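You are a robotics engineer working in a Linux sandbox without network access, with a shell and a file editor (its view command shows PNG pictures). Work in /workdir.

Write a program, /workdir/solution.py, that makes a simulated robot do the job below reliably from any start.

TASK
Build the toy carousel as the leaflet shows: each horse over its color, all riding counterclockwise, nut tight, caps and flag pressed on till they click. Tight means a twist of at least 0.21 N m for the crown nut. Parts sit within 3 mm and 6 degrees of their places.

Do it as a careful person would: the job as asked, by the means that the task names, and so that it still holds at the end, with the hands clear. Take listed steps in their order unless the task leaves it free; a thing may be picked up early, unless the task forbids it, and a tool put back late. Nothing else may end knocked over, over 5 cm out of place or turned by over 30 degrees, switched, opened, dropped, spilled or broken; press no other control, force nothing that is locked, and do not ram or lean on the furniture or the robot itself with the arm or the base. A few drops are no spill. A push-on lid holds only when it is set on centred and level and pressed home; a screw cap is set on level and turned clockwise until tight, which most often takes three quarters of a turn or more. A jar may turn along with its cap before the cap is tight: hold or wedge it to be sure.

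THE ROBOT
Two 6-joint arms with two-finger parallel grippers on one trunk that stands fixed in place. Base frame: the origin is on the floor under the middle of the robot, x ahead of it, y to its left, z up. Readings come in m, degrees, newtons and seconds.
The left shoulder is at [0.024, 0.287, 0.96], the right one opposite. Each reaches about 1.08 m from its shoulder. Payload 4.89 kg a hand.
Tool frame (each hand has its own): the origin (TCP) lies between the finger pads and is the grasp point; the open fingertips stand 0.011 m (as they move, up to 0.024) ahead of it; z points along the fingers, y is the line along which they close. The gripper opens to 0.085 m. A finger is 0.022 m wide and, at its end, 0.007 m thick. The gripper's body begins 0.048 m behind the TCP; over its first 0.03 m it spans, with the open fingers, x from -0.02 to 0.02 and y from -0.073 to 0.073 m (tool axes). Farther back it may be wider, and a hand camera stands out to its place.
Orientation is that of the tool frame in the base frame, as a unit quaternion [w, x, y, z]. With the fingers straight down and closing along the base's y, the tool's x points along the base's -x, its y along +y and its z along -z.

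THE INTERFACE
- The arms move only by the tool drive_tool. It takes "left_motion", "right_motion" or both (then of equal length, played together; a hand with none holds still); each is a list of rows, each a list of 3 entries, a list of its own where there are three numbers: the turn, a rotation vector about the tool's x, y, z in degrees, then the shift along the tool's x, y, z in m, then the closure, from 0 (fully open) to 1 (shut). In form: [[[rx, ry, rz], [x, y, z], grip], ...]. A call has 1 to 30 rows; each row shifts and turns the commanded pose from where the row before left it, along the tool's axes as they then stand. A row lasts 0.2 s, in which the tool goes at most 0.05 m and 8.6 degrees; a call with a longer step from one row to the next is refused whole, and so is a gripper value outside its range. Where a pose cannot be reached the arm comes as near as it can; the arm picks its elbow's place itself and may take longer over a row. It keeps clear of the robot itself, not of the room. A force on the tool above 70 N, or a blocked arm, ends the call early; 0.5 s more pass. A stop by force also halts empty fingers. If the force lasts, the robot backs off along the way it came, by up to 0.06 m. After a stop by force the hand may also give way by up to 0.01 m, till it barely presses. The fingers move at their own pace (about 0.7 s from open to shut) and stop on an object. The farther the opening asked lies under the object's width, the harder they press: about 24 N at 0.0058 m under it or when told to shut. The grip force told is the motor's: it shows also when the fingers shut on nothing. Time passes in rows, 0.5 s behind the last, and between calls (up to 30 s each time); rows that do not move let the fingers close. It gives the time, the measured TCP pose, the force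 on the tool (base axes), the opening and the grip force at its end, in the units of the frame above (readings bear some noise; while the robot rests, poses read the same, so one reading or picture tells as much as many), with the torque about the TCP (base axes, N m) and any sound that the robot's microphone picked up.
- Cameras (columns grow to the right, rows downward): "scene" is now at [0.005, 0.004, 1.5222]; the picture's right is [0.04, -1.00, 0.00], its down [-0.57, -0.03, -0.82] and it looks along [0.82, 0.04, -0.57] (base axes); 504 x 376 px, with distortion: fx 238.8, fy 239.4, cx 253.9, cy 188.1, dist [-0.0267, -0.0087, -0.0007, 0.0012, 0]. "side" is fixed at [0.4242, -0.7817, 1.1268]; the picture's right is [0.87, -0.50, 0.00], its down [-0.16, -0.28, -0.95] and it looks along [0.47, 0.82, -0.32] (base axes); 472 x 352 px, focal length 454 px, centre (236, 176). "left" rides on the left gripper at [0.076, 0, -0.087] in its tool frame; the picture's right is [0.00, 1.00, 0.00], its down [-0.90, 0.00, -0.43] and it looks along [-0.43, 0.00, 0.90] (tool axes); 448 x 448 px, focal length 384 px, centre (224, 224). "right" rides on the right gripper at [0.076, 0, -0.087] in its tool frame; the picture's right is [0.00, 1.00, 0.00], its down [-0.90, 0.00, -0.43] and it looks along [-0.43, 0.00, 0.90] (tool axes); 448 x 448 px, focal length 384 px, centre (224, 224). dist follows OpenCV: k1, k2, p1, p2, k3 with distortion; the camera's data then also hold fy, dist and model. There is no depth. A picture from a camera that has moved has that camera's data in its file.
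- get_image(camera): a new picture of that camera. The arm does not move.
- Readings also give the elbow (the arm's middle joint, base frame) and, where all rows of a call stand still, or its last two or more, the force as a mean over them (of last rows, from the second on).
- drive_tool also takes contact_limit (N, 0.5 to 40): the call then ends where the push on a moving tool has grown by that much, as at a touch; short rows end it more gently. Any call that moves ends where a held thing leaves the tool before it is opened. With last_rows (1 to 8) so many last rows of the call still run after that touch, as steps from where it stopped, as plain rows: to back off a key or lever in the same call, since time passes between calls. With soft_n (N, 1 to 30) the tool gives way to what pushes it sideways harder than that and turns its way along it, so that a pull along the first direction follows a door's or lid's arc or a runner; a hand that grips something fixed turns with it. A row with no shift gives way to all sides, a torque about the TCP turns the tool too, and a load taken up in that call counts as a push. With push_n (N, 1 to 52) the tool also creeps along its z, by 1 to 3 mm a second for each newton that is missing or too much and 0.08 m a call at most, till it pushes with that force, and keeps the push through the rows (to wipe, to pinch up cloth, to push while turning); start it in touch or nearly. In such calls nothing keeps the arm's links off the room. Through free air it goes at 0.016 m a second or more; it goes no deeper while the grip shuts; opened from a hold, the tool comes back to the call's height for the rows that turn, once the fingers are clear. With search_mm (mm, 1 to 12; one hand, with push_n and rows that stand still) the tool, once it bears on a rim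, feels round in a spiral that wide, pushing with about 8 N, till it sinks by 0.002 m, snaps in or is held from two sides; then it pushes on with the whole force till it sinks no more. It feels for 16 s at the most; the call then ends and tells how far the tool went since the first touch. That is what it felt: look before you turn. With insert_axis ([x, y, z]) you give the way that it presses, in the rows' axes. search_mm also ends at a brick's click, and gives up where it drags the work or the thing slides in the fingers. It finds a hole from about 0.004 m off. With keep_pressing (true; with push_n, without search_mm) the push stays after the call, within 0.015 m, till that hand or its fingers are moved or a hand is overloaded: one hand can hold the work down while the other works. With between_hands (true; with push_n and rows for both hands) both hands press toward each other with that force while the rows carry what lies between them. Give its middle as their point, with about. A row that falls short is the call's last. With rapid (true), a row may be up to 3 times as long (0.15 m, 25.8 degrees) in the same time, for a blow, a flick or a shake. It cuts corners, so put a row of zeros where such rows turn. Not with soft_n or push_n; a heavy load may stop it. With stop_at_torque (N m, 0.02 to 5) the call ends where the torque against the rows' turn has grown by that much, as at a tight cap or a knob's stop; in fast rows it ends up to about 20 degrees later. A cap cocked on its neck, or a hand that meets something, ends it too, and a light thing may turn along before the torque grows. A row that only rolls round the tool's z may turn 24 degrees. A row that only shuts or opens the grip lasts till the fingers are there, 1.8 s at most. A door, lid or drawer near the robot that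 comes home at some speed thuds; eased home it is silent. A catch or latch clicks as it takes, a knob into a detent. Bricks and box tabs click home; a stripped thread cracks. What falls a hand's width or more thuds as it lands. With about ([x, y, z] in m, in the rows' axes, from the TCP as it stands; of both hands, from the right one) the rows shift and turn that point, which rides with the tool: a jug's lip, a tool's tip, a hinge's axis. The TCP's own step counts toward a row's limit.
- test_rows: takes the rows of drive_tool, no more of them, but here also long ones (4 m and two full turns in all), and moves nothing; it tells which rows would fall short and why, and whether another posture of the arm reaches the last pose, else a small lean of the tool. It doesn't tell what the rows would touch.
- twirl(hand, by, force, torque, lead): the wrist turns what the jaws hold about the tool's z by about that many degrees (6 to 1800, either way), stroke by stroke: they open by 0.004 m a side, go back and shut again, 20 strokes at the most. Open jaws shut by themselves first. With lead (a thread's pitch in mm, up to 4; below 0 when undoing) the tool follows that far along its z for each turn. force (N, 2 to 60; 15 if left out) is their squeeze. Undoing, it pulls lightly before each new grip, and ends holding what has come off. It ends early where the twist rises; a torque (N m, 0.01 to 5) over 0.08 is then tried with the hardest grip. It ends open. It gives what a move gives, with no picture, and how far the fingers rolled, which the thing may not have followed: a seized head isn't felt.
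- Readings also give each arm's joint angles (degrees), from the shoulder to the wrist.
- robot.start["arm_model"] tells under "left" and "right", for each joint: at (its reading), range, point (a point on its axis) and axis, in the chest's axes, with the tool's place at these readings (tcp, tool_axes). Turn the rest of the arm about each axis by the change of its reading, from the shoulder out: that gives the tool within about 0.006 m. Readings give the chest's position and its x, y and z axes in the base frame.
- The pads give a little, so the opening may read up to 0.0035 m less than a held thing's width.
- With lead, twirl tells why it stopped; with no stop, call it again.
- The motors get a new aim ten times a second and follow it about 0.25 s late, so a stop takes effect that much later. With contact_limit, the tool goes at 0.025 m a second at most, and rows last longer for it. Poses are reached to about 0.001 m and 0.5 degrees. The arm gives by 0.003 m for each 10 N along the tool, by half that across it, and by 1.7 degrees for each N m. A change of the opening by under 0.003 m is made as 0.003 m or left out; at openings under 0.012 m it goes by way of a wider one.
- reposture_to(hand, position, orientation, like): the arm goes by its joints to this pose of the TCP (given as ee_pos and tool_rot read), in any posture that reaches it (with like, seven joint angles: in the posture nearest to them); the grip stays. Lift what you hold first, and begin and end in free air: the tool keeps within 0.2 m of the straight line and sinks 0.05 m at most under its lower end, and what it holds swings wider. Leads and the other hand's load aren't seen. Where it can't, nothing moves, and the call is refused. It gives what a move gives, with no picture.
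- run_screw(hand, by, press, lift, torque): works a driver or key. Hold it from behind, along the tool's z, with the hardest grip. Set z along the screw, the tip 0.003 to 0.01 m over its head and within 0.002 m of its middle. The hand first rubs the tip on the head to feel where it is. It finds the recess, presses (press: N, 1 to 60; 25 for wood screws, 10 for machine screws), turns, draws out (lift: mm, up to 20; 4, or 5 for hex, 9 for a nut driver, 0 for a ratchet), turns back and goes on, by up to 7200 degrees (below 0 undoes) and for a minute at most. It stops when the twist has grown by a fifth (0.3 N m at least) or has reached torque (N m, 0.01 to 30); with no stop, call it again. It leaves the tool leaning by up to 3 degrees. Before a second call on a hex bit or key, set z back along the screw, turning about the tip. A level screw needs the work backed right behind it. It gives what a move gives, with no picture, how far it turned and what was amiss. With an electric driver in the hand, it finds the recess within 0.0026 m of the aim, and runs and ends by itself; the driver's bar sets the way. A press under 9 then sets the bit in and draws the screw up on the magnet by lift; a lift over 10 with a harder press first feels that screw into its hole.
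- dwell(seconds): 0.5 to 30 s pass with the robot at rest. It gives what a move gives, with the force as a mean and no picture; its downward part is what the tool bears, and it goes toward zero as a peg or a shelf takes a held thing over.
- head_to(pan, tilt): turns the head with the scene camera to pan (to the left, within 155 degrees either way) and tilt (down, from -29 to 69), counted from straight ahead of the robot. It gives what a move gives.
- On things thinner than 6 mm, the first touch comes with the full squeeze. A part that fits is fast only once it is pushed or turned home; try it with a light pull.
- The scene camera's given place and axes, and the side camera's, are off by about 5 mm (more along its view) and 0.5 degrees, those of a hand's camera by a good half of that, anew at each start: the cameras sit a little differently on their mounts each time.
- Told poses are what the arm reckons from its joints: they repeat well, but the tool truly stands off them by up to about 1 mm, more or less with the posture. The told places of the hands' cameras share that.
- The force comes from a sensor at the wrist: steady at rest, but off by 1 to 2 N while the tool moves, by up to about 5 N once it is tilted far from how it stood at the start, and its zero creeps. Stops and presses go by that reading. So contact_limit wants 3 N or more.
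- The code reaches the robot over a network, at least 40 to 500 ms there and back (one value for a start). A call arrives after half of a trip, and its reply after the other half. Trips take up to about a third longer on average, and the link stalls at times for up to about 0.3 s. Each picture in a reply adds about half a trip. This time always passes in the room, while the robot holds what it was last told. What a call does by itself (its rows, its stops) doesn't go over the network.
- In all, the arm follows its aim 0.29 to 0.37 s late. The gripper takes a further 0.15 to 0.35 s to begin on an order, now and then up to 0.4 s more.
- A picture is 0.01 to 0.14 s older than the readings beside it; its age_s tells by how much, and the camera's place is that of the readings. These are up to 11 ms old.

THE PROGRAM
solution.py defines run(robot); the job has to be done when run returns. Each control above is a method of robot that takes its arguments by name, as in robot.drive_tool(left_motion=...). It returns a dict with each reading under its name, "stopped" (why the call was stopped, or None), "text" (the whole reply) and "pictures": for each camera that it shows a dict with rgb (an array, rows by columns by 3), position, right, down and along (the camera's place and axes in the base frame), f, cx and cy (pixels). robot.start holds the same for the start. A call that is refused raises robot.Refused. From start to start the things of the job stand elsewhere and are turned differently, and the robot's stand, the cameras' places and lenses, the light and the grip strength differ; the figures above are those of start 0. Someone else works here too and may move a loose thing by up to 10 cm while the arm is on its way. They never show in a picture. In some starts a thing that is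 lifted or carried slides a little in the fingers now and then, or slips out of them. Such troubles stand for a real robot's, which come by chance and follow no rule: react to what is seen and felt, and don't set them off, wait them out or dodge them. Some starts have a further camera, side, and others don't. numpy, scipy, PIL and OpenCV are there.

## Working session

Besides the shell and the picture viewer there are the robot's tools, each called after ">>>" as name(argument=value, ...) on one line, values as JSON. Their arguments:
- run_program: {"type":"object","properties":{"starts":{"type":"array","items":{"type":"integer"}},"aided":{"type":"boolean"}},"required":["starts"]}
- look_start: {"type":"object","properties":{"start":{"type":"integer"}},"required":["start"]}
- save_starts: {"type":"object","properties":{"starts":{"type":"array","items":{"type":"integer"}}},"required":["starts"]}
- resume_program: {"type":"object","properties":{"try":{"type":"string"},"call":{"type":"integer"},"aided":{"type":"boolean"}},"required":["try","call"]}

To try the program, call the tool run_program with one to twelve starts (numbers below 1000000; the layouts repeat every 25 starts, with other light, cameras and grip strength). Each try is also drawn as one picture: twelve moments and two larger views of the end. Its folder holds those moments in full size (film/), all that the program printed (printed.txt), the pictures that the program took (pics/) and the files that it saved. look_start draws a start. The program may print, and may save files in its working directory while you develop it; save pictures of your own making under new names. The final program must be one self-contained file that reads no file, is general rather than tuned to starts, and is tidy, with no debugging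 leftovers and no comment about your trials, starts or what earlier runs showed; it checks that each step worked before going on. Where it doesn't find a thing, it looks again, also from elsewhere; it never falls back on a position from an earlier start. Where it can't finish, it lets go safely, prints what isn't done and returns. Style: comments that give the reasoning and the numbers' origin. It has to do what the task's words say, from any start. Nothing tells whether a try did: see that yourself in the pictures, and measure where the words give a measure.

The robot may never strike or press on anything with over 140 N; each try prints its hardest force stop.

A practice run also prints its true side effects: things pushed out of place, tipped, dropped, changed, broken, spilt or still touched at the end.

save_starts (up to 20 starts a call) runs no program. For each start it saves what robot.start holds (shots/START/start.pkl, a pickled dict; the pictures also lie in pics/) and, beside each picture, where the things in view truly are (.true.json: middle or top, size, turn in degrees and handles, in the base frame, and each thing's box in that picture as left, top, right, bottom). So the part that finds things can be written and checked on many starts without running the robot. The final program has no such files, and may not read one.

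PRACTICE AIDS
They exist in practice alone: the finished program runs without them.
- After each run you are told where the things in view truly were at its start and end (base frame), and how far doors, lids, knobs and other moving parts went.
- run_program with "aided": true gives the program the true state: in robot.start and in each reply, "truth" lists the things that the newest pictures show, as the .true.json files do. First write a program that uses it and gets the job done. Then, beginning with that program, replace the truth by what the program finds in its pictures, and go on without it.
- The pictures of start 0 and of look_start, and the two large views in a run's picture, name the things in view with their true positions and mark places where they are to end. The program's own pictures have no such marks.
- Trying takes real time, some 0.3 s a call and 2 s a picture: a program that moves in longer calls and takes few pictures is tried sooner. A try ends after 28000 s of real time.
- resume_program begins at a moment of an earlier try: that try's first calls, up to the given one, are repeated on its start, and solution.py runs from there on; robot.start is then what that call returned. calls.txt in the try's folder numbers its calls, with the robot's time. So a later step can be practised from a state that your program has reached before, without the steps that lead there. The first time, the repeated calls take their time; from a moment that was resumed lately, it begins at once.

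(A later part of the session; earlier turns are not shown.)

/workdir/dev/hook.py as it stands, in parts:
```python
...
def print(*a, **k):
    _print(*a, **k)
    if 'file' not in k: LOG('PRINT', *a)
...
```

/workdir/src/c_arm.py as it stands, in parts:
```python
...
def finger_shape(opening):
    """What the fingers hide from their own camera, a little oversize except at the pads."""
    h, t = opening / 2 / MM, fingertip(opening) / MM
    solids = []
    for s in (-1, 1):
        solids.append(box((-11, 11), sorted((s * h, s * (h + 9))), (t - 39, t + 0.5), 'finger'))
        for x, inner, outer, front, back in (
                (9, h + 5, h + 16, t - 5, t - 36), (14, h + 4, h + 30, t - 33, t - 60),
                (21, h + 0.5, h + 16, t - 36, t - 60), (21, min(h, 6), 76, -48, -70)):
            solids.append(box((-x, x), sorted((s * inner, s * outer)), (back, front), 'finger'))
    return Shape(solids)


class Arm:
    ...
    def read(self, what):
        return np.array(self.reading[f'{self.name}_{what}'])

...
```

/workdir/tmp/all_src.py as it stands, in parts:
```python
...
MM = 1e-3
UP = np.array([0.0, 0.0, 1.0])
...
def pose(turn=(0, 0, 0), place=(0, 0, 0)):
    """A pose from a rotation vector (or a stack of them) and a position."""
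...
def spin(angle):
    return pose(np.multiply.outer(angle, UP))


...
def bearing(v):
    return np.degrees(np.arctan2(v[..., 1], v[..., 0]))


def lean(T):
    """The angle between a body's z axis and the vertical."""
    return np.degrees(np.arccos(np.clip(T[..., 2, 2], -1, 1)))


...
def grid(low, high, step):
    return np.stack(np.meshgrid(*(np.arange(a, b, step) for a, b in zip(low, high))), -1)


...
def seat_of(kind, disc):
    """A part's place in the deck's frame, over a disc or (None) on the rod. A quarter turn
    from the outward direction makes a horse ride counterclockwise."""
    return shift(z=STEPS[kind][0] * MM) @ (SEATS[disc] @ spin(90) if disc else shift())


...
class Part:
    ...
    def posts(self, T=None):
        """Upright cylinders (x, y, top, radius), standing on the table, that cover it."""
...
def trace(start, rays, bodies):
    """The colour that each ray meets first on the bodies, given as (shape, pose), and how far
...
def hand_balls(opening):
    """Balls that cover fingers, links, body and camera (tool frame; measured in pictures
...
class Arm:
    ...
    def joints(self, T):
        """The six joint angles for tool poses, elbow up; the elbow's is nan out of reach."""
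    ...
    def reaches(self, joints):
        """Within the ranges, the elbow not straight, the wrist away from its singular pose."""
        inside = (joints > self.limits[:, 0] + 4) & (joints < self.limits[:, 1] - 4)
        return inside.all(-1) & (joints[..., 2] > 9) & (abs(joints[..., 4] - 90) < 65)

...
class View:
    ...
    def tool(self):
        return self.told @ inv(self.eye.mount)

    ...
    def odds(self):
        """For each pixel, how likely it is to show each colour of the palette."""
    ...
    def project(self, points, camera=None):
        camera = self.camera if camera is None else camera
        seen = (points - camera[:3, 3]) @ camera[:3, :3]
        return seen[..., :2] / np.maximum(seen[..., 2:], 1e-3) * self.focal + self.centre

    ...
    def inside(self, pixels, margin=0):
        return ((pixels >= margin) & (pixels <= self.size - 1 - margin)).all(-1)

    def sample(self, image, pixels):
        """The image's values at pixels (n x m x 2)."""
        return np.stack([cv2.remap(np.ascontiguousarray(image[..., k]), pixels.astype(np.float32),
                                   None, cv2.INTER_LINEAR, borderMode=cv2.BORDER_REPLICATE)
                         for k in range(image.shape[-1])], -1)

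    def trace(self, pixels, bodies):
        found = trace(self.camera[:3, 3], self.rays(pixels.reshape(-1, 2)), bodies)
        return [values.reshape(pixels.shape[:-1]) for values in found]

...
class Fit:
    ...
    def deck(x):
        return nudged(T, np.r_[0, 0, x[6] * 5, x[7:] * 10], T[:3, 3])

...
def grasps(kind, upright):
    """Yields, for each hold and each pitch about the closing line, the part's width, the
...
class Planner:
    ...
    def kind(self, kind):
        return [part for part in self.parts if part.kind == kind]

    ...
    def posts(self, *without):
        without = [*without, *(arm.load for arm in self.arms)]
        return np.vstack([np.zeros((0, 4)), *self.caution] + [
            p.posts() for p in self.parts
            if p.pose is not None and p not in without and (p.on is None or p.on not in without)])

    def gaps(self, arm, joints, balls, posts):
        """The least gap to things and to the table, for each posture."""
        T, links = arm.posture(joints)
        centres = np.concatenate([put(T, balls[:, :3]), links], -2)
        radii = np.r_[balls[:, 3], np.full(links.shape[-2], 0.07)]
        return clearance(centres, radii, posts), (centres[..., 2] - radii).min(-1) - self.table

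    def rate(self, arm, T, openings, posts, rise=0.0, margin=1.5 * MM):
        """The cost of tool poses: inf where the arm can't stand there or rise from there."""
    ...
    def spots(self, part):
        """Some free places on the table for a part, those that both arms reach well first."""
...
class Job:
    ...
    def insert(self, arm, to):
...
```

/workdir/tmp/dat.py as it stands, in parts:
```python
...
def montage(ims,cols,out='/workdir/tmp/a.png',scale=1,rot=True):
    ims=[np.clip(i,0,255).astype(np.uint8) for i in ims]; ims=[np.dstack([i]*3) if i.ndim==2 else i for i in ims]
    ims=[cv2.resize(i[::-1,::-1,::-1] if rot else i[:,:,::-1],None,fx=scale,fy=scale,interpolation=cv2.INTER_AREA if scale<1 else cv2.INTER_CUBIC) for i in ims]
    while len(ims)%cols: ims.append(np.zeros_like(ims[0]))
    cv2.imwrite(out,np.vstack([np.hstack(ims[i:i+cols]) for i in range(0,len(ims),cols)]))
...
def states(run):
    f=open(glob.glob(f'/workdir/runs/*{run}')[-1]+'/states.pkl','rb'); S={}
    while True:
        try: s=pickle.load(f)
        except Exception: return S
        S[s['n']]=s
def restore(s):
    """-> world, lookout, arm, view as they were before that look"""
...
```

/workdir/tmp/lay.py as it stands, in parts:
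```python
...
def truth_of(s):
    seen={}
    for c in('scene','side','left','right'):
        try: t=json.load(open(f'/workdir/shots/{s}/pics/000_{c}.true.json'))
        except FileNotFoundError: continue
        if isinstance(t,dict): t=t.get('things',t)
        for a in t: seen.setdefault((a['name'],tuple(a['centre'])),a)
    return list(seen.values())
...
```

```bash
cd /workdir; cat > f.sh <<'E'
#!/bin/sh
# usage: f.sh run [sed-range] [width]
grep -v "  found" /workdir/runs/$1/dev.txt | sed -n "${2:-1,\$p}" | sed 's/ t[0-9][0-9]*//g; s/  */ /g; s/deck s[^;]*; //; s/; deck s[^;]*$//' | cut -c1-${3:-200}
E
chmod +x f.sh; ./f.sh 013_start28 '3,$p' 330 | grep -v "look#.. . c[0-9]* 0..s pole" | cut -c1-330
```

```text
 95.0 PLAN column None left cost 1.3 tilt 22/23 0.3s
 102.8 look#21 l c45 0.4s column s0.90 h1.00 n246 d[ 0.9 -0.5 0. ] l0.0 E[0.7 0. 0.8]
 111.3 picked w37.4
 115.3 look#22 l c50 0.4s *column s0.78 h0.95 n310 d[-0.8 -0.9 -0. ] l0.4 E[ 0.3 -0.4 0.1] 
 118.3 look#23 l c52 0.4s *column s0.82 h0.94 n309 d[ 0. -0. 0.1] l0.2 E[ 0. -1. 0.9] 
 123.8 down4 free h 168.1 xy-entry [ 0.1 -0.3] xy-seat [ 0.1 -0.3] F [ 0.1 0. -0.8]
 127.8 down10 touch h 148.1 xy-entry [-0.1 -0.5] xy-seat [-0.1 -0.5] F [ 1.5 -0.4 0.6]
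 132.5 wiggle h 147.0 F [ 0.3 -0.9 -0.5]
 152.6 down10 free h -0.3 xy-entry [-0.8 0.6] xy-seat [-0.8 0.6] F [ 4.2 -4.1 1.7]
 156.9 look#24 l c63 0.4s column s0.98 h1.00 n320 d[-1.2 1.1 0.7] l0.0 E[ 0.5 -0.7 1.4]
 156.9 PLAN pole yellow right cost 0.9 tilt 15/15 1.0s
 178.5 picked w8.1
 183.1 look#26 r c72 0.3s *pole@yellow s0.80 h0.74 n89 d[-2.2 -0.2 0.5] l2.2 E[ 1.4 -0.7 -0.3] 
 186.0 look#27 r c74 0.3s *pole@yellow s0.75 h0.62 n66 d[-0.3 -0. -0.6] l1.3 E[ 0.3 -0.9 0.4] 
 190.8 touch z 851.1 F [ 0.6 -0.2 -0.3]
 190.8 first (1.8, 0) h 17.8 [2.8 0.9] F [ 0.6 -0.2 -0.3] lean 1.5
 209.4 | 77 drive_tool the right tool went since the first touch: [-0.001, -0.0035, -0.0005]
 209.4 search (1.8, 0) h -0.1 [ 2.3 -2.4] F [-2.8 -1.1 9.4] lean 1.5
 209.4 look#28 r c78 0.3s *pole@yellow s0.71 h0.42 n33 d[-4.2 0.3 0.6] l4.3 E[ 1.9 -0.3 0.6] 
 214.2 PLAN pole green right cost 4.3 tilt 15/15 0.7s
 230.0 picked w8.1
 235.6 look#31 r c90 0.3s *pole@green s0.89 h0.70 n95 d[-0.8 -0.6 0.8] l0.5 E[ 0.8 -1.1 -0.3] 
 238.6 look#32 r c92 0.3s *pole@green s0.85 h0.70 n93 d[-1.6 -0. 0.2] l1.7 E[ 1.8 -0.5 -0.7] 
 242.1 look#33 r c94 0.3s *pole@green s0.86 h0.68 n91 d[-0.3 0.2 -0.2] l0.7 E[ 1.6 -0.4 -0.3] 
 246.7 touch z 854.4 F [ 0.2 -0.4 1. ]
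 246.7 first (0, 2.2) h 20.2 [-0.3 1.7] F [ 0.2 -0.4 1. ] lean 0.7
 252.4 | 97 drive_tool the right tool went since the first touch: [0.0017, -0.0001, -0.02] / stopped in row 3 (right hand): it sank and bears again, or is held from two sides; the commanded pose is now the measured one
 252.4 search (0, 2.2) h 0.2 [2.2 1.9] F [ 0. -0.5 0.4] lean 1.4
 252.4 look#34 r c98 0.3s *pole@green s0.88 h0.59 n61 d[ 0.2 -0.2 0.1] l1.2 E[ 1.3 -0.4 -0.2] 
 256.9 PLAN pole blue right cost 0.3 tilt 0/0 0.7s
 272.7 picked w8.1
 275.9 look#37 r c110 0.6s *pole@blue s0.28 h0.91 n74 d[0. 0. 0.] l0.3 E[ 0.9 -0.8 0.5] 
 279.3 look#38 r c112 0.6s *pole@blue s0.32 h0.57 n63 d[0. 0. 0.] l0.3 E[ 0.9 -0.8 0.2] 
 284.4 touch z 852.8 F [ 0.3 0.4 -0.2]
 284.4 first (-2.5, 0) h 18.5 [-1.7 -0.8] F [ 0.3 0.4 -0.2] lean 0.2
 303.5 | 115 drive_tool the right tool went since the first touch: [-0.0016, 0.0023, -0.0007]
 303.5 search (-2.5, 0) h -0.8 [-2.6 -0.4] F [-0.4 2.4 8. ] lean 1.0
 303.5 look#39 r c116 0.5s *pole@blue s0.71 h0.87 n34 d[-4. -1.3 5.3] l1.9 E[ 2.7 -1.8 -6.1] 
 308.3 PLAN pole white right cost 0.9 tilt 8/8 0.5s
 322.8 picked w8.1
 328.8 look#42 r c128 0.6s *pole@white s0.52 h0.97 n95 d[-7.2 -1.5 6.2] l4.0 E[ 1.1 3.1 -6. ] ; nut s0.00 h0.80 n4 d[0. 0. 0.] l0.0
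 331.6 look#43 r c130 0.4s *pole@white s0.70 h0.99 n95 d[-4.4 0.3 5. ] l1.5 E[ 1.3 5.2 -10.4] 
 334.6 look#44 r c132 0.3s *pole@white s0.71 h1.00 n95 d[ 1.9 0.1 -1.3] l1.6 E[ 1.1 4.5 -10.1] 
 337.1 look#45 r c134 0.4s *pole@white s0.71 h1.00 n91 d[-0.7 -0.1 -0.1] l0.2 E[ 1.5 5.2 -8.8] 
 342.8 touch z 854.3 F [0.5 0.2 0.8]
 342.8 first (0, -1.2) h 11.0 [1.4 0.1] F [0.5 0.2 0.8] lean 0.2
 360.6 | 137 drive_tool the right tool went since the first touch: [0.0001, 0.0004, -0.0004]
 360.6 search (0, -1.2) h 10.5 [0.9 0.8] F [-2.3 -1.3 8.2] lean 0.2
 360.6 look#46 r c138 0.3s *pole@white s0.75 h0.99 n76 d[-0.4 -0.1 0.8] l0.2 E[ 1. 5.5 -10.5] 
 365.0 look#47 r c141 0.3s *pole@white s0.75 h1.00 n93 d[ 0.9 0. -0. ] l0.7 E[ 1.3 5.7 -10.9] 
 368.0 look#48 r c143 0.3s *pole@white s0.72 h1.00 n95 d[-0.6 0.1 -0.2] l0.5 E[ 1.7 5.3 -10.1] 
 373.6 touch z 853.7 F [0.3 0.3 0.6]
 373.6 first (2, 2) h 9.8 [-0.2 3. ] F [0.3 0.3 0.6] lean 0.6
 391.2 | 146 drive_tool the right tool went since the first touch: [-0.0002, 0.0, -0.0003]
 391.2 search (2, 2) h 9.6 [-0.7 3.3] F [-0.1 0.8 6.2] lean 0.6
 391.2 look#49 r c147 0.3s *pole@white s0.70 h0.97 n76 d[-3.4 -0.1 2.5] l2.6 E[ 1.6 6.7 -12.9] 
 395.7 look#50 r c150 0.3s *pole@white s0.80 h1.00 n96 d[ 2.4 0.2 -0.2] l1.9 E[ 1.7 5.8 -13.2] 
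 398.5 look#51 r c152 0.5s *pole@white s0.65 h0.98 n88 d[-6.2 0.3 8.9] l2.6 E[ 2.7 9.1 -21.1] 
 402.3 look#52 r c154 0.3s *pole@white s0.72 h0.98 n98 d[ 6.1 -0.2 -1.8] l4.1 E[ 2.5 6.5 -20. ] 
 405.0 look#53 r c156 0.5s *pole@white s0.70 h0.97 n93 d[-8.6 0.6 8.3] l3.4 E[ 5.2 12.2 -28.1] 
 411.3 first (1.8, 0) h -2.6 [0.4 1.6] F [ 0.8 1.4 -0.5] lean 3.5
 415.0 PRINT Trouble: the pole did not stay in its place
 415.0 FIND pole@white
 428.7 look#55 l c165 0.3s deck s0.99 h0.98 n294 d[-1. 0.8 1.1] l0.0 E[-0.6 0. 0.7] y0
 442.0 PLAN pole white right cost 1.2 tilt 15/15 0.4s
 462.6 picked w8.1
 468.8 look#60 r c180 0.3s *pole@white s0.75 h0.64 n83 d[-2.4 -0.3 1.1] l1.3 E[ 0.4 0.1 -0.3] 
 471.7 look#61 r c182 0.4s *pole@white s0.78 h0.63 n82 d[ 0.2 -0. -0.2] l0.4 E[ 0.3 -0.2 -0.8] ; pole@white s0.97 h0.98 n57 d[ 0.9 -1.8 0. ] l90.0 E[ 1.8 -2.4 1.4]
 476.6 touch z 853.0 F [0.7 0.5 1. ]
 476.6 first (0, 2.2) h 19.8 [-1.5 1. ] F [0.7 0.5 1. ] lean 0.2
 483.7 | 185 drive_tool the right tool went since the first touch: [0.002, 0.0022, -0.0199] / stopped in row 3 (right hand): it sank and bears again, or is held from two sides; the commanded pose is now the measured one
 483.7 search (0, 2.2) h -0.4 [0.4 2.7] F [0. 0.5 0.1] lean 0.5
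 483.7 look#62 r c186 0.5s *pole@white s0.91 h0.50 n51 d[-0.5 -0.1 0.2] l0.4 E[ 0.9 0.3 -0.5] ; canopy s0.33 h0.81 n29 d[0. 0. 0.] l0.0 E[ 0.2 -0.8 -0. ] LOST ; flag s0.13 h1.00 n36 d[0. 0. 0.] l90.3 LOST
 488.2 PLAN pole pink left cost 7.3 tilt 45/45 0.1s
 503.0 PRINT Trouble: the pole has to be taken in another way
 503.0 PLAN pole pink left cost 7.5 tilt 47/45 0.1s
 513.4 picked w14.8
 520.8 look#66 l c200 0.4s *pole@pink s0.90 h0.74 n113 d[-1.4 -1.2 -0.3] l1.7 E[-0.9 -0.6 2.6] 
 524.1 look#67 l c202 0.4s *pole@pink s0.87 h0.74 n113 d[-0.1 -0. 0. ] l0.7 E[-0.9 -0.3 2.5] 
 530.9 touch z 811.2 F [ 1.7 -2.4 1.8]
 530.9 first (-2.5, 0) h 1.3 [-2. 0.6] F [ 1.7 -2.4 1.8] lean 0.8
 540.6 PRINT Not done: horse (5 of 5).
 540.6 PRINT Not done: cap (5 of 5).
 540.6 PRINT Not done: canopy (1 of 1).
 540.6 PRINT Not done: nut (1 of 1).
 540.6 PRINT Not done: flag (1 of 1).
 540.6 END cpu 42
```

```bash
cd /workdir; ./f.sh 013_start27 '10,$p' 330 | grep -v "look#.. . c[0-9]* 0..s pole" | cut -c1-210 | head -60; cd tmp; cat > t2.py <<'E'
from dat import *
S=states('013_start28'); ims=[]
for n in (26,31,37,42,43,62):
    w,lo,arm,v=restore(S[n]); p=arm.load; T=v.tool@arm.grasp
    c=v.project(T[:3,3]+0.05*UP); k=2.2 if n!=62 else 0.9
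    if n==62: c=np.array([224,224])
    A=np.array([[k,0,200-k*c[0]],[0,k,200-k*c[1]]]); ims.append(cv2.warpAffine(v.rgb,A,(400,400),flags=cv2.INTER_CUBIC))
montage(ims,3)
E
OMP_NUM_THREADS=1 python t2.py
```

```text
 123.7 wiggle h 60.7 F [ 7.3 -1.4 0.1]
 133.5 down10 free h 1.4 xy-entry [-0.8 1.9] xy-seat [-0.8 1.9] F [ 8.1 -0.2 2.3]
 136.7 look#24 l c63 0.4s column s0.98 h1.00 n314 d[-1.3 1.8 -1.5] l0.0 E[-0.3 -0. 0.2]
 136.7 PLAN pole blue right cost 1.0 tilt 15/15 0.8s
 156.2 picked w8.0
 161.2 look#26 r c72 0.5s *pole@blue s0.55 h0.60 n79 d[ 2.7 0.4 -4.5] l1.0 E[-1.3 -0.3 3.3] 
 163.7 look#27 r c74 0.5s *pole@blue s0.41 h0.95 n103 d[0. 0. 0.] l0.0 E[-1. -0.3 3.6] 
 167.2 touch z 854.2 F [-0.4 0.5 1. ]
 167.2 first (1.8, 0) h 23.3 [1.7 0.9] F [-0.4 0.5 1. ] lean 0.0
 175.7 | 77 drive_tool the right tool went since the first touch: [-0.0035, -0.0017, -0.02] / stopped in row 3 (right hand): it sank and bears again, or is held from two sides; the commanded pose is now the mea
 175.7 search (1.8, 0) h 3.4 [-1.4 -1.1] F [0.1 1.1 1.7] lean 0.4
 175.7 look#28 r c78 0.6s *pole@blue s0.45 h0.97 n78 d[0. 0. 0.] l0.3 E[-1.8 -0.8 3.9] 
 179.7 look#29 r c81 0.6s *pole@blue s0.50 h0.99 n108 d[-2.3 -0.2 4.6] l1.3 E[ 0.6 0.8 -0.6] 
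 182.0 look#30 r c83 0.6s *pole@blue s0.50 h0.99 n104 d[-6.4 -0.2 8.7] l3.7 E[ 5.4 3.5 -6.6] 
 184.2 look#31 r c85 0.6s *pole@blue s0.67 h1.00 n111 d[-2.8 0.2 4. ] l1.5 E[ 6. 4.5 -10.5] 
 184.2 PRINT Trouble: the pole does not get to its place as it is held
 189.8 look#32 r c87 0.4s *pole@blue s0.66 h0.99 n112 d[-1.8 0.5 4.7] l0.4 E[ 9. 4. -14.5]
 195.3 touch z 848.0 F [-0.1 0.2 0.8]
 195.3 first (0, 2.2) h 3.6 [-0.1 2.2] F [-0.1 0.2 0.8] lean 0.4
 212.7 | 90 drive_tool the right tool went since the first touch: [0.0003, 0.0, -0.0012]
 212.7 search (0, 2.2) h 2.5 [0.7 2. ] F [ 1.6 -1.1 8.3] lean 0.6
 212.7 look#33 r c91 0.3s *pole@blue s0.73 h1.00 n91 d[ 5.2 -0.6 -7.6] l2.8 E[ 6.2 2.7 -8.7]
 215.0 PLAN pole blue right cost 1.0 tilt 12/15 0.8s
 220.2 PRINT Trouble: the pole is not where it was
 220.2 FIND pole@blue
 226.6 look#35 r c100 0.3s deck s1.00 h0.91 n94 d[-0.6 0. -0.4] l0.0 E[ 0.2 0.7 -0.1] y0
 238.5 PLAN pole blue right cost 1.0 tilt 15/15 0.8s
 251.5 picked w8.0
 256.0 look#40 r c114 0.5s *pole@blue s0.67 h0.95 n83 d[-1.4 1. 0.1] l1.4 E[0.3 0.5 0.9] 
 258.5 look#41 r c116 0.5s *pole@blue s0.42 h0.95 n96 d[0. 0. 0.] l0.5 E[0.7 1. 0.6] 
 262.5 touch z 853.6 F [0.5 0.2 1.1]
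 262.5 first (-2.5, 0) h 19.9 [-2.3 -0.8] F [0.5 0.2 1.1] lean 0.4
 276.2 | 119 drive_tool the right tool went since the first touch: [0.0029, 0.0, -0.0201] / stopped in row 3 (right hand): it sank and bears again, or is held from two sides; the commanded pose is now the measu
 276.2 search (-2.5, 0) h 0.2 [-0.7 0. ] F [0.7 0.4 1.1] lean 1.3
 276.2 look#42 r c120 0.5s *pole@blue s0.56 h0.96 n70 d[-5.2 -1. 4.6] l2.5 E[ 2.6 1.9 -2.9] 
 279.9 PLAN pole yellow left cost 3.3 tilt 38/38 0.7s
 301.4 picked w8.0
 305.8 look#45 l c132 0.3s *pole@yellow s0.92 h1.00 n111 d[-0.4 -0.4 1.3] l0.7 E[ 0.4 -1.5 -0.9] 
 308.0 look#46 l c134 0.4s *pole@yellow s0.95 h0.99 n95 d[ 0.2 -0. -0.3] l1.8 E[ 1.3 -1.9 -0.2] 
 310.0 look#47 l c136 0.4s *pole@yellow s0.95 h0.98 n97 d[ 0.1 -0. -0.1] l0.6 E[ 2.1 -2.5 -0.3] 
 315.9 touch z 833.0 F [2.3 1.6 2. ]
 315.9 first (0, -1.2) h -0.2 [ 1. -0.9] F [2.3 1.6 2. ] lean 0.7
 318.8 PLAN pole pink right cost 0.2 tilt 0/0 0.5s
 336.6 picked w8.0
 340.5 look#50 r c150 0.6s *pole@pink s0.41 h0.87 n61 d[0. 0. 0.] l0.3 E[-0.2 0. 0.2] 
 342.9 look#51 r c152 0.6s *pole@pink s0.33 h0.67 n57 d[0. 0. 0.] l0.3 E[ 0.5 -0.3 0.4] 
 346.9 touch z 854.6 F [-0.5 -0.2 1.2]
 346.9 first (2, 2) h 20.0 [0.6 2.4] F [-0.5 -0.2 1.2] lean 0.4
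 354.7 | 155 drive_tool the right tool went since the first touch: [0.0011, -0.0041, -0.0203] / stopped in row 3 (right hand): it sank and bears again, or is held from two sides; the commanded pose is now the m
 354.7 search (2, 2) h -0.4 [ 0.8 -0.1] F [-0.7 0. 1. ] lean 0.8
 354.7 look#52 r c156 0.6s *pole@pink s0.59 h0.52 n33 d[-1.2 0.6 -0.1] l1.3 E[0.6 0.6 0.1] 
 358.6 PLAN pole green right cost 0.8 tilt 8/8 0.3s
 370.3 picked w8.0
 375.7 look#55 r c168 0.3s *pole@green s0.81 h0.81 n72 d[-2. 0.3 0.3] l0.8 E[-0.1 0.6 -0. ] 
 378.1 look#56 r c170 0.6s *pole@green s0.65 h0.99 n93 d[-5.4 0.3 6.1] l3.5 E[-0.1 4.1 -6. ] 
 380.2 look#57 r c172 0.6s *pole@green s0.68 h0.99 n101 d[-0.2 0.4 5.3] l0.5 E[ -0.2 4.1 -11.1] 
 384.8 touch z 854.9 F [0. 0. 0.7]
 384.8 first (1.8, 0) h 8.9 [0.9 1.1] F [0. 0. 0.7] lean 0.4
 402.2 | 175 drive_tool the right tool went since the first touch: [-0.0045, 0.0017, -0.0005]
 402.2 search (1.8, 0) h 8.2 [-2.9 2.6] F [ 0.8 -3.1 6.6] lean 0.2
```

View /workdir/tmp/a.png

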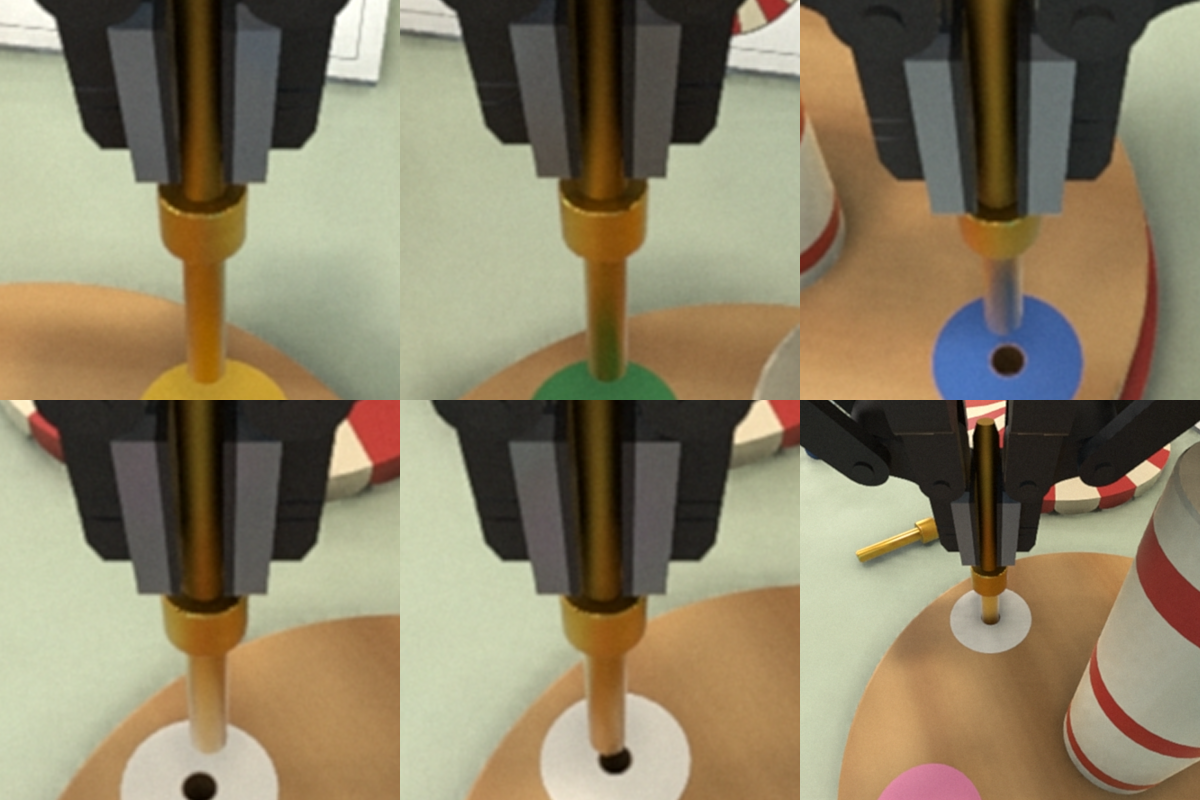

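```bash
cd /workdir/tmp; cat lay.py | head -60; cat > t3.py <<'E'
from dat import *
S=states('012_start27'); w,lo,arm,v=restore(S[max(S)]); arm.load=None
for n,s in S.items():
    w2,lo2,a2,v2=restore(s)
    if a2.eye.table_colour is None: continue
    px=v2.project(np.dstack([w.cells,np.full(w.cells.shape[:2],w.table)])); w.bare|=v2.inside(px)&(v2.sample(v2.odds[...,:1],px)[...,0]>0.6)
p=[p for p in w.kind('horse') if p.on is None][0]; print(p.name,p.pose[:3,3],bearing(p.pose[:2,0]))
to=w.deck.pose@seat_of('horse','blue'); print(to[:3,3],bearing(to[:2,0]))
print(w.spots(p))
def best(T,posts,rise,ops):
    out=[]
    for width,turn,holds,costs in grasps('horse',True):
        for sp in (0,180):
            P=(T@spin(sp)@holds[:1])
            for a in w.arms:
                c=w.rate(a,P,ops,posts,rise)[0]
                if np.isfinite(c): out.append((a.name[0],sp,round(180-lean(P)[0]),round(c,1)))
    return out
print('place',best(to,w.posts(p),0.07,(0.016,0.025)))
print('place nothing',best(to,w.deck.posts(),0.07,(0.016,0.025)))
print('place no rise',best(to,w.posts(p),0.0,(0.016,0.025)))
print('pick',best(p.pose,w.posts(),0.05,(0.03,)))
E
OMP_NUM_THREADS=1 python t3.py; grep PLAN ../runs/012_start27/dev.txt
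```

```text
import pickle,json,types,numpy as np
def truth_of(s):
    seen={}
    for c in('scene','side','left','right'):
        try: t=json.load(open(f'/workdir/shots/{s}/pics/000_{c}.true.json'))
        except FileNotFoundError: continue
        if isinstance(t,dict): t=t.get('things',t)
        for a in t: seen.setdefault((a['name'],tuple(a['centre'])),a)
    return list(seen.values())
def layout(G,s,T=None):
    T=T or truth_of(s); Part,spin,moved=G['Part'],G['spin'],G['moved']; parts=[]; hc=iter(G['COLOURS'])
    for a in T:
        n=a['name']; P=moved(spin(a['yaw']),np.r_[a['centre'][:2],a['foot_top_z'][0]])
        if 'deck' in n: p=Part('deck',G['DECK'],'wood')
        elif 'column' in n: p=Part('column',G['COLUMN'],'cream')
        elif 'canopy' in n: p=Part('canopy',G['CANOPY'],'stripes')
        elif 'cap' in n: p=Part('cap',G['CAP'],'red')
        elif 'pole' in n: p=Part('pole',G['POLE'],'gold')
        elif 'horse' in n: c=next(hc); p=Part('horse',G['horse_shape'](c),c,c+' horse'); P=P@G['shift'](-0.001)
        else: print('?',n); continue
        p.pose=P; parts.append(p)
    po=np.array([p.pose[:3,3] for p in parts if p.kind=='pole']); r=Part('rack',G['RACK'],'wood'); d=po[np.argmax(po[:,1])]-po[np.argmin(po[:,1])]
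    r.pose=moved(spin(G['bearing'](d)),np.r_[po.mean(0)[:2],0.74]); parts.append(r)
    return parts
def robot(s): return types.SimpleNamespace(start=pickle.load(open(f'/workdir/shots/{s}/start.pkl','rb')))
blue horse [ 0.81 -0.13  0.74] -95.86183202132317
[0.92 0.02 0.78] 72.60022131395515
[array([0.66, 0.04, 0.74]), array([0.66, 0.11, 0.74]), array([ 0.69, -0.13,  0.74]), array([0.71, 0.17, 0.74]), array([ 0.65, -0.19,  0.74])]
place []
place nothing [('r', 180, 52, np.float64(4.2)), ('r', 180, 45, np.float64(3.5)), ('r', 180, 38, np.float64(2.8)), ('r', 180, 30, np.float64(2.1)), ('r', 180, 23, np.float64(1.7)), ('r', 0, 23, np.float64(0.6)), ('r', 0, 30, np.float64(0.8)), ('r', 0, 38, np.float64(1.2)), ('r', 0, 45, np.float64(1.7)), ('r', 0, 53, np.float64(2.3))]
place no rise [('r', 180, 15, np.float64(6.6)), ('r', 0, 15, np.float64(5.8))]
pick [('r', 0, 52, np.float64(4.3)), ('r', 0, 45, np.float64(3.5)), ('r', 0, 37, np.float64(2.9)), ('r', 0, 30, np.float64(2.2)), ('r', 0, 22, np.float64(1.7)), ('l', 180, 22, np.float64(1.8)), ('r', 180, 22, np.float64(1.5)), ('r', 0, 15, np.float64(1.2)), ('l', 180, 15, np.float64(1.4)), ('r', 180, 15, np.float64(1.0)), ('r', 0, 7, np.float64(0.8)), ('l', 180, 7, np.float64(1.8)), ('r', 180, 7, np.float64(0.6)), ('r', 0, 0, np.float64(0.5)), ('r', 180, 0, np.float64(0.3)), ('l', 0, 7, np.float64(1.4)), ('r', 0, 7, np.float64(0.5)), ('r', 180, 7, np.float64(0.4)), ('l', 0, 15, np.float64(0.9)), ('r', 0, 15, np.float64(0.9)), ('r', 180, 15, np.float64(0.6)), ('l', 0, 22, np.float64(2.9)), ('r', 0, 22, np.float64(3.0)), ('r', 180, 22, np.float64(0.8)), ('r', 180, 30, np.float64(1.1)), ('r', 180, 37, np.float64(1.6)), ('r', 180, 45, np.float64(2.1)), ('r', 180, 52, np.float64(2.7))]
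  79.6 PLAN column None left cost 1.3  tilt 23/23 0.2s
 140.5 PLAN pole blue right cost 1.0  tilt 15/15 0.9s
 174.8 PLAN pole yellow right cost 3.3  tilt 23/23 0.6s
 202.8 PLAN pole pink right cost 0.2  tilt 0/0 0.5s
 230.8 PLAN pole green right cost 0.7  tilt 8/8 0.3s
 257.1 PLAN pole white right cost 0.3  tilt 0/0 0.1s
 284.7 PLAN yellow horse yellow left cost 6.6  tilt 22/23 0.4s
 328.0 PLAN pink horse pink right cost 3.3  tilt 0/0 0.5s
 367.1 PLAN green horse green right cost 4.2  tilt 7/8 0.3s
 403.4 PLAN white horse white right cost 4.2  tilt 0/0 0.4s
```

```bash
cd /workdir/tmp; cat >> t3.py <<'E'
a=w.arms[1]; balls=np.vstack([hand_balls(x) for x in (0.016,0.025)])
for width,turn,holds,costs in grasps('horse',True):
    for sp in (0,180):
        P=(to@spin(sp)@holds[:1]); j=a.joints(P)
        if a.reaches(j)[0] and lean(P)[0]>124:
            g={ (q.name+str(q.disc)):w.gaps(a,j,balls,q.posts())[0][0]/MM for q in w.parts if q.on is w.deck or q is w.deck}
            k=sorted(g,key=g.get)[:3]
            print(sp,round(180-lean(P)[0]),'elbow %.0f'%j[0,2],[(n,round(g[n],1)) for n in k])
E
OMP_NUM_THREADS=1 python t3.py | tail -14; python - <<'E'
import sys; sys.path.insert(0,'/workdir/tmp')
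import lay
for s in range(25):
    d=[a for a in lay.truth_of(s) if 'deck' in a['name']][0]; print(s,d['centre'][:2],d['yaw'],end=' | ')
E
```

```text
place no rise [('r', 180, 15, np.float64(6.6)), ('r', 0, 15, np.float64(5.8))]
pick [('r', 0, 52, np.float64(4.3)), ('r', 0, 45, np.float64(3.5)), ('r', 0, 37, np.float64(2.9)), ('r', 0, 30, np.float64(2.2)), ('r', 0, 22, np.float64(1.7)), ('l', 180, 22, np.float64(1.8)), ('r', 180, 22, np.float64(1.5)), ('r', 0, 15, np.float64(1.2)), ('l', 180, 15, np.float64(1.4)), ('r', 180, 15, np.float64(1.0)), ('r', 0, 7, np.float64(0.8)), ('l', 180, 7, np.float64(1.8)), ('r', 180, 7, np.float64(0.6)), ('r', 0, 0, np.float64(0.5)), ('r', 180, 0, np.float64(0.3)), ('l', 0, 7, np.float64(1.4)), ('r', 0, 7, np.float64(0.5)), ('r', 180, 7, np.float64(0.4)), ('l', 0, 15, np.float64(0.9)), ('r', 0, 15, np.float64(0.9)), ('r', 180, 15, np.float64(0.6)), ('l', 0, 22, np.float64(2.9)), ('r', 0, 22, np.float64(3.0)), ('r', 180, 22, np.float64(0.8)), ('r', 180, 30, np.float64(1.1)), ('r', 180, 37, np.float64(1.6)), ('r', 180, 45, np.float64(2.1)), ('r', 180, 52, np.float64(2.7))]
180 52 elbow 52 [('pink horsepink', np.float64(-5.3)), ('polepink', np.float64(-3.9)), ('poleblue', np.float64(0.2))]
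180 45 elbow 49 [('pink horsepink', np.float64(-2.0)), ('poleblue', np.float64(0.3)), ('polepink', np.float64(3.5))]
180 38 elbow 45 [('poleblue', np.float64(0.6)), ('pink horsepink', np.float64(2.9)), ('polepink', np.float64(12.2))]
180 30 elbow 38 [('poleblue', np.float64(0.9)), ('pink horsepink', np.float64(9.5)), ('columnNone', np.float64(11.9))]
180 23 elbow 28 [('poleblue', np.float64(1.4)), ('columnNone', np.float64(7.1)), ('pink horsepink', np.float64(16.3))]
180 15 elbow 10 [('poleblue', np.float64(2.1)), ('columnNone', np.float64(4.5)), ('deckNone', np.float64(10.8))]
0 15 elbow 10 [('poleblue', np.float64(2.1)), ('columnNone', np.float64(4.5)), ('deckNone', np.float64(10.8))]
0 23 elbow 28 [('poleblue', np.float64(1.4)), ('columnNone', np.float64(7.1)), ('pink horsepink', np.float64(16.3))]
0 30 elbow 38 [('poleblue', np.float64(0.9)), ('pink horsepink', np.float64(9.5)), ('columnNone', np.float64(11.9))]
0 38 elbow 45 [('poleblue', np.float64(0.6)), ('pink horsepink', np.float64(2.9)), ('polepink', np.float64(12.2))]
0 45 elbow 49 [('pink horsepink', np.float64(-2.0)), ('poleblue', np.float64(0.3)), ('polepink', np.float64(3.5))]
0 53 elbow 52 [('pink horsepink', np.float64(-5.3)), ('polepink', np.float64(-3.9)), ('poleblue', np.float64(0.2))]
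0 [0.801, 0.078] -92.0 | 1 [0.785, 0.063] 97.0 | 2 [0.848, 0.044] 0.0 | 3 [0.807, 0.089] -76.0 | 4 [0.843, -0.028] -110.0 | 5 [0.824, -0.011] 4.0 | 6 [0.834, -0.021] -86.0 | 7 [0.85, 0.014] -78.0 | 8 [0.815, 0.079] 84.0 | 9 [0.817, 0.058] -94.0 | 10 [0.814, 0.021] -93.0 | 11 [0.807, -0.024] -92.0 | 12 [0.871, -0.097] 178.0 | 13 [0.866, -0.039] -79.0 | 14 [0.84, 0.098] 103.0 | 15 [0.859, -0.056] 80.0 | 16 [0.793, 0.064] 1.0 | 17 [0.783, -0.066] 96.0 | 18 [0.825, 0.083] -80.0 | 19 [0.817, 0.051] -95.0 | 20 [0.849, 0.065] -108.0 | 21 [0.816, 0.059] -91.0 | 22 [0.837, 0.077] -86.0 | 23 [0.861, -0.117] 8.0 | 24 [0.812, 0.1] -90.0 | 
```

```bash
cd /workdir; python - <<'E'
import re
p='src/c_arm.py'; s=open(p).read()
s=s.replace("""                (21, h + 0.5, h + 16, t - 36, t - 60), (21, min(h, 6), 76, -48, -70)):""",
"""                (21, h + 0.5, h + 16, t - 36, t - 60), (15, h + 4, h / 2 + 48, t - 47, t - 80),
                (21, min(h, 6), 76, -48, -70)):""")
open(p,'w').write(s)
E
cd tmp; cat > t2.py <<'E'
from dat import *
ims=[]
for run,n in (('013_start28',62),('012_start28',139),('012_start28',135),('012_start28',134),('012_start28',22),('012_start28',5)):
    S=states(run); w,lo,arm,v=restore(S[n])
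    px=grid((0,0),(448,448),1.).transpose(0,1,2); c,_=v.trace(px,[(v.fingers,v.tool)]); m=(c=='finger').astype(np.uint8)
    im=v.rgb.copy(); e=cv2.morphologyEx(m,cv2.MORPH_GRADIENT,np.ones((3,3),np.uint8))>0; im[e]=(255,0,255); ims.append(im[200:]); print(S[n]['width'])
montage(ims,3,scale=0.9)
E
OMP_NUM_THREADS=1 python t2.py
```

```text
0.0081
0.0
0.0178
0.0314
0.0363
0.0851
```

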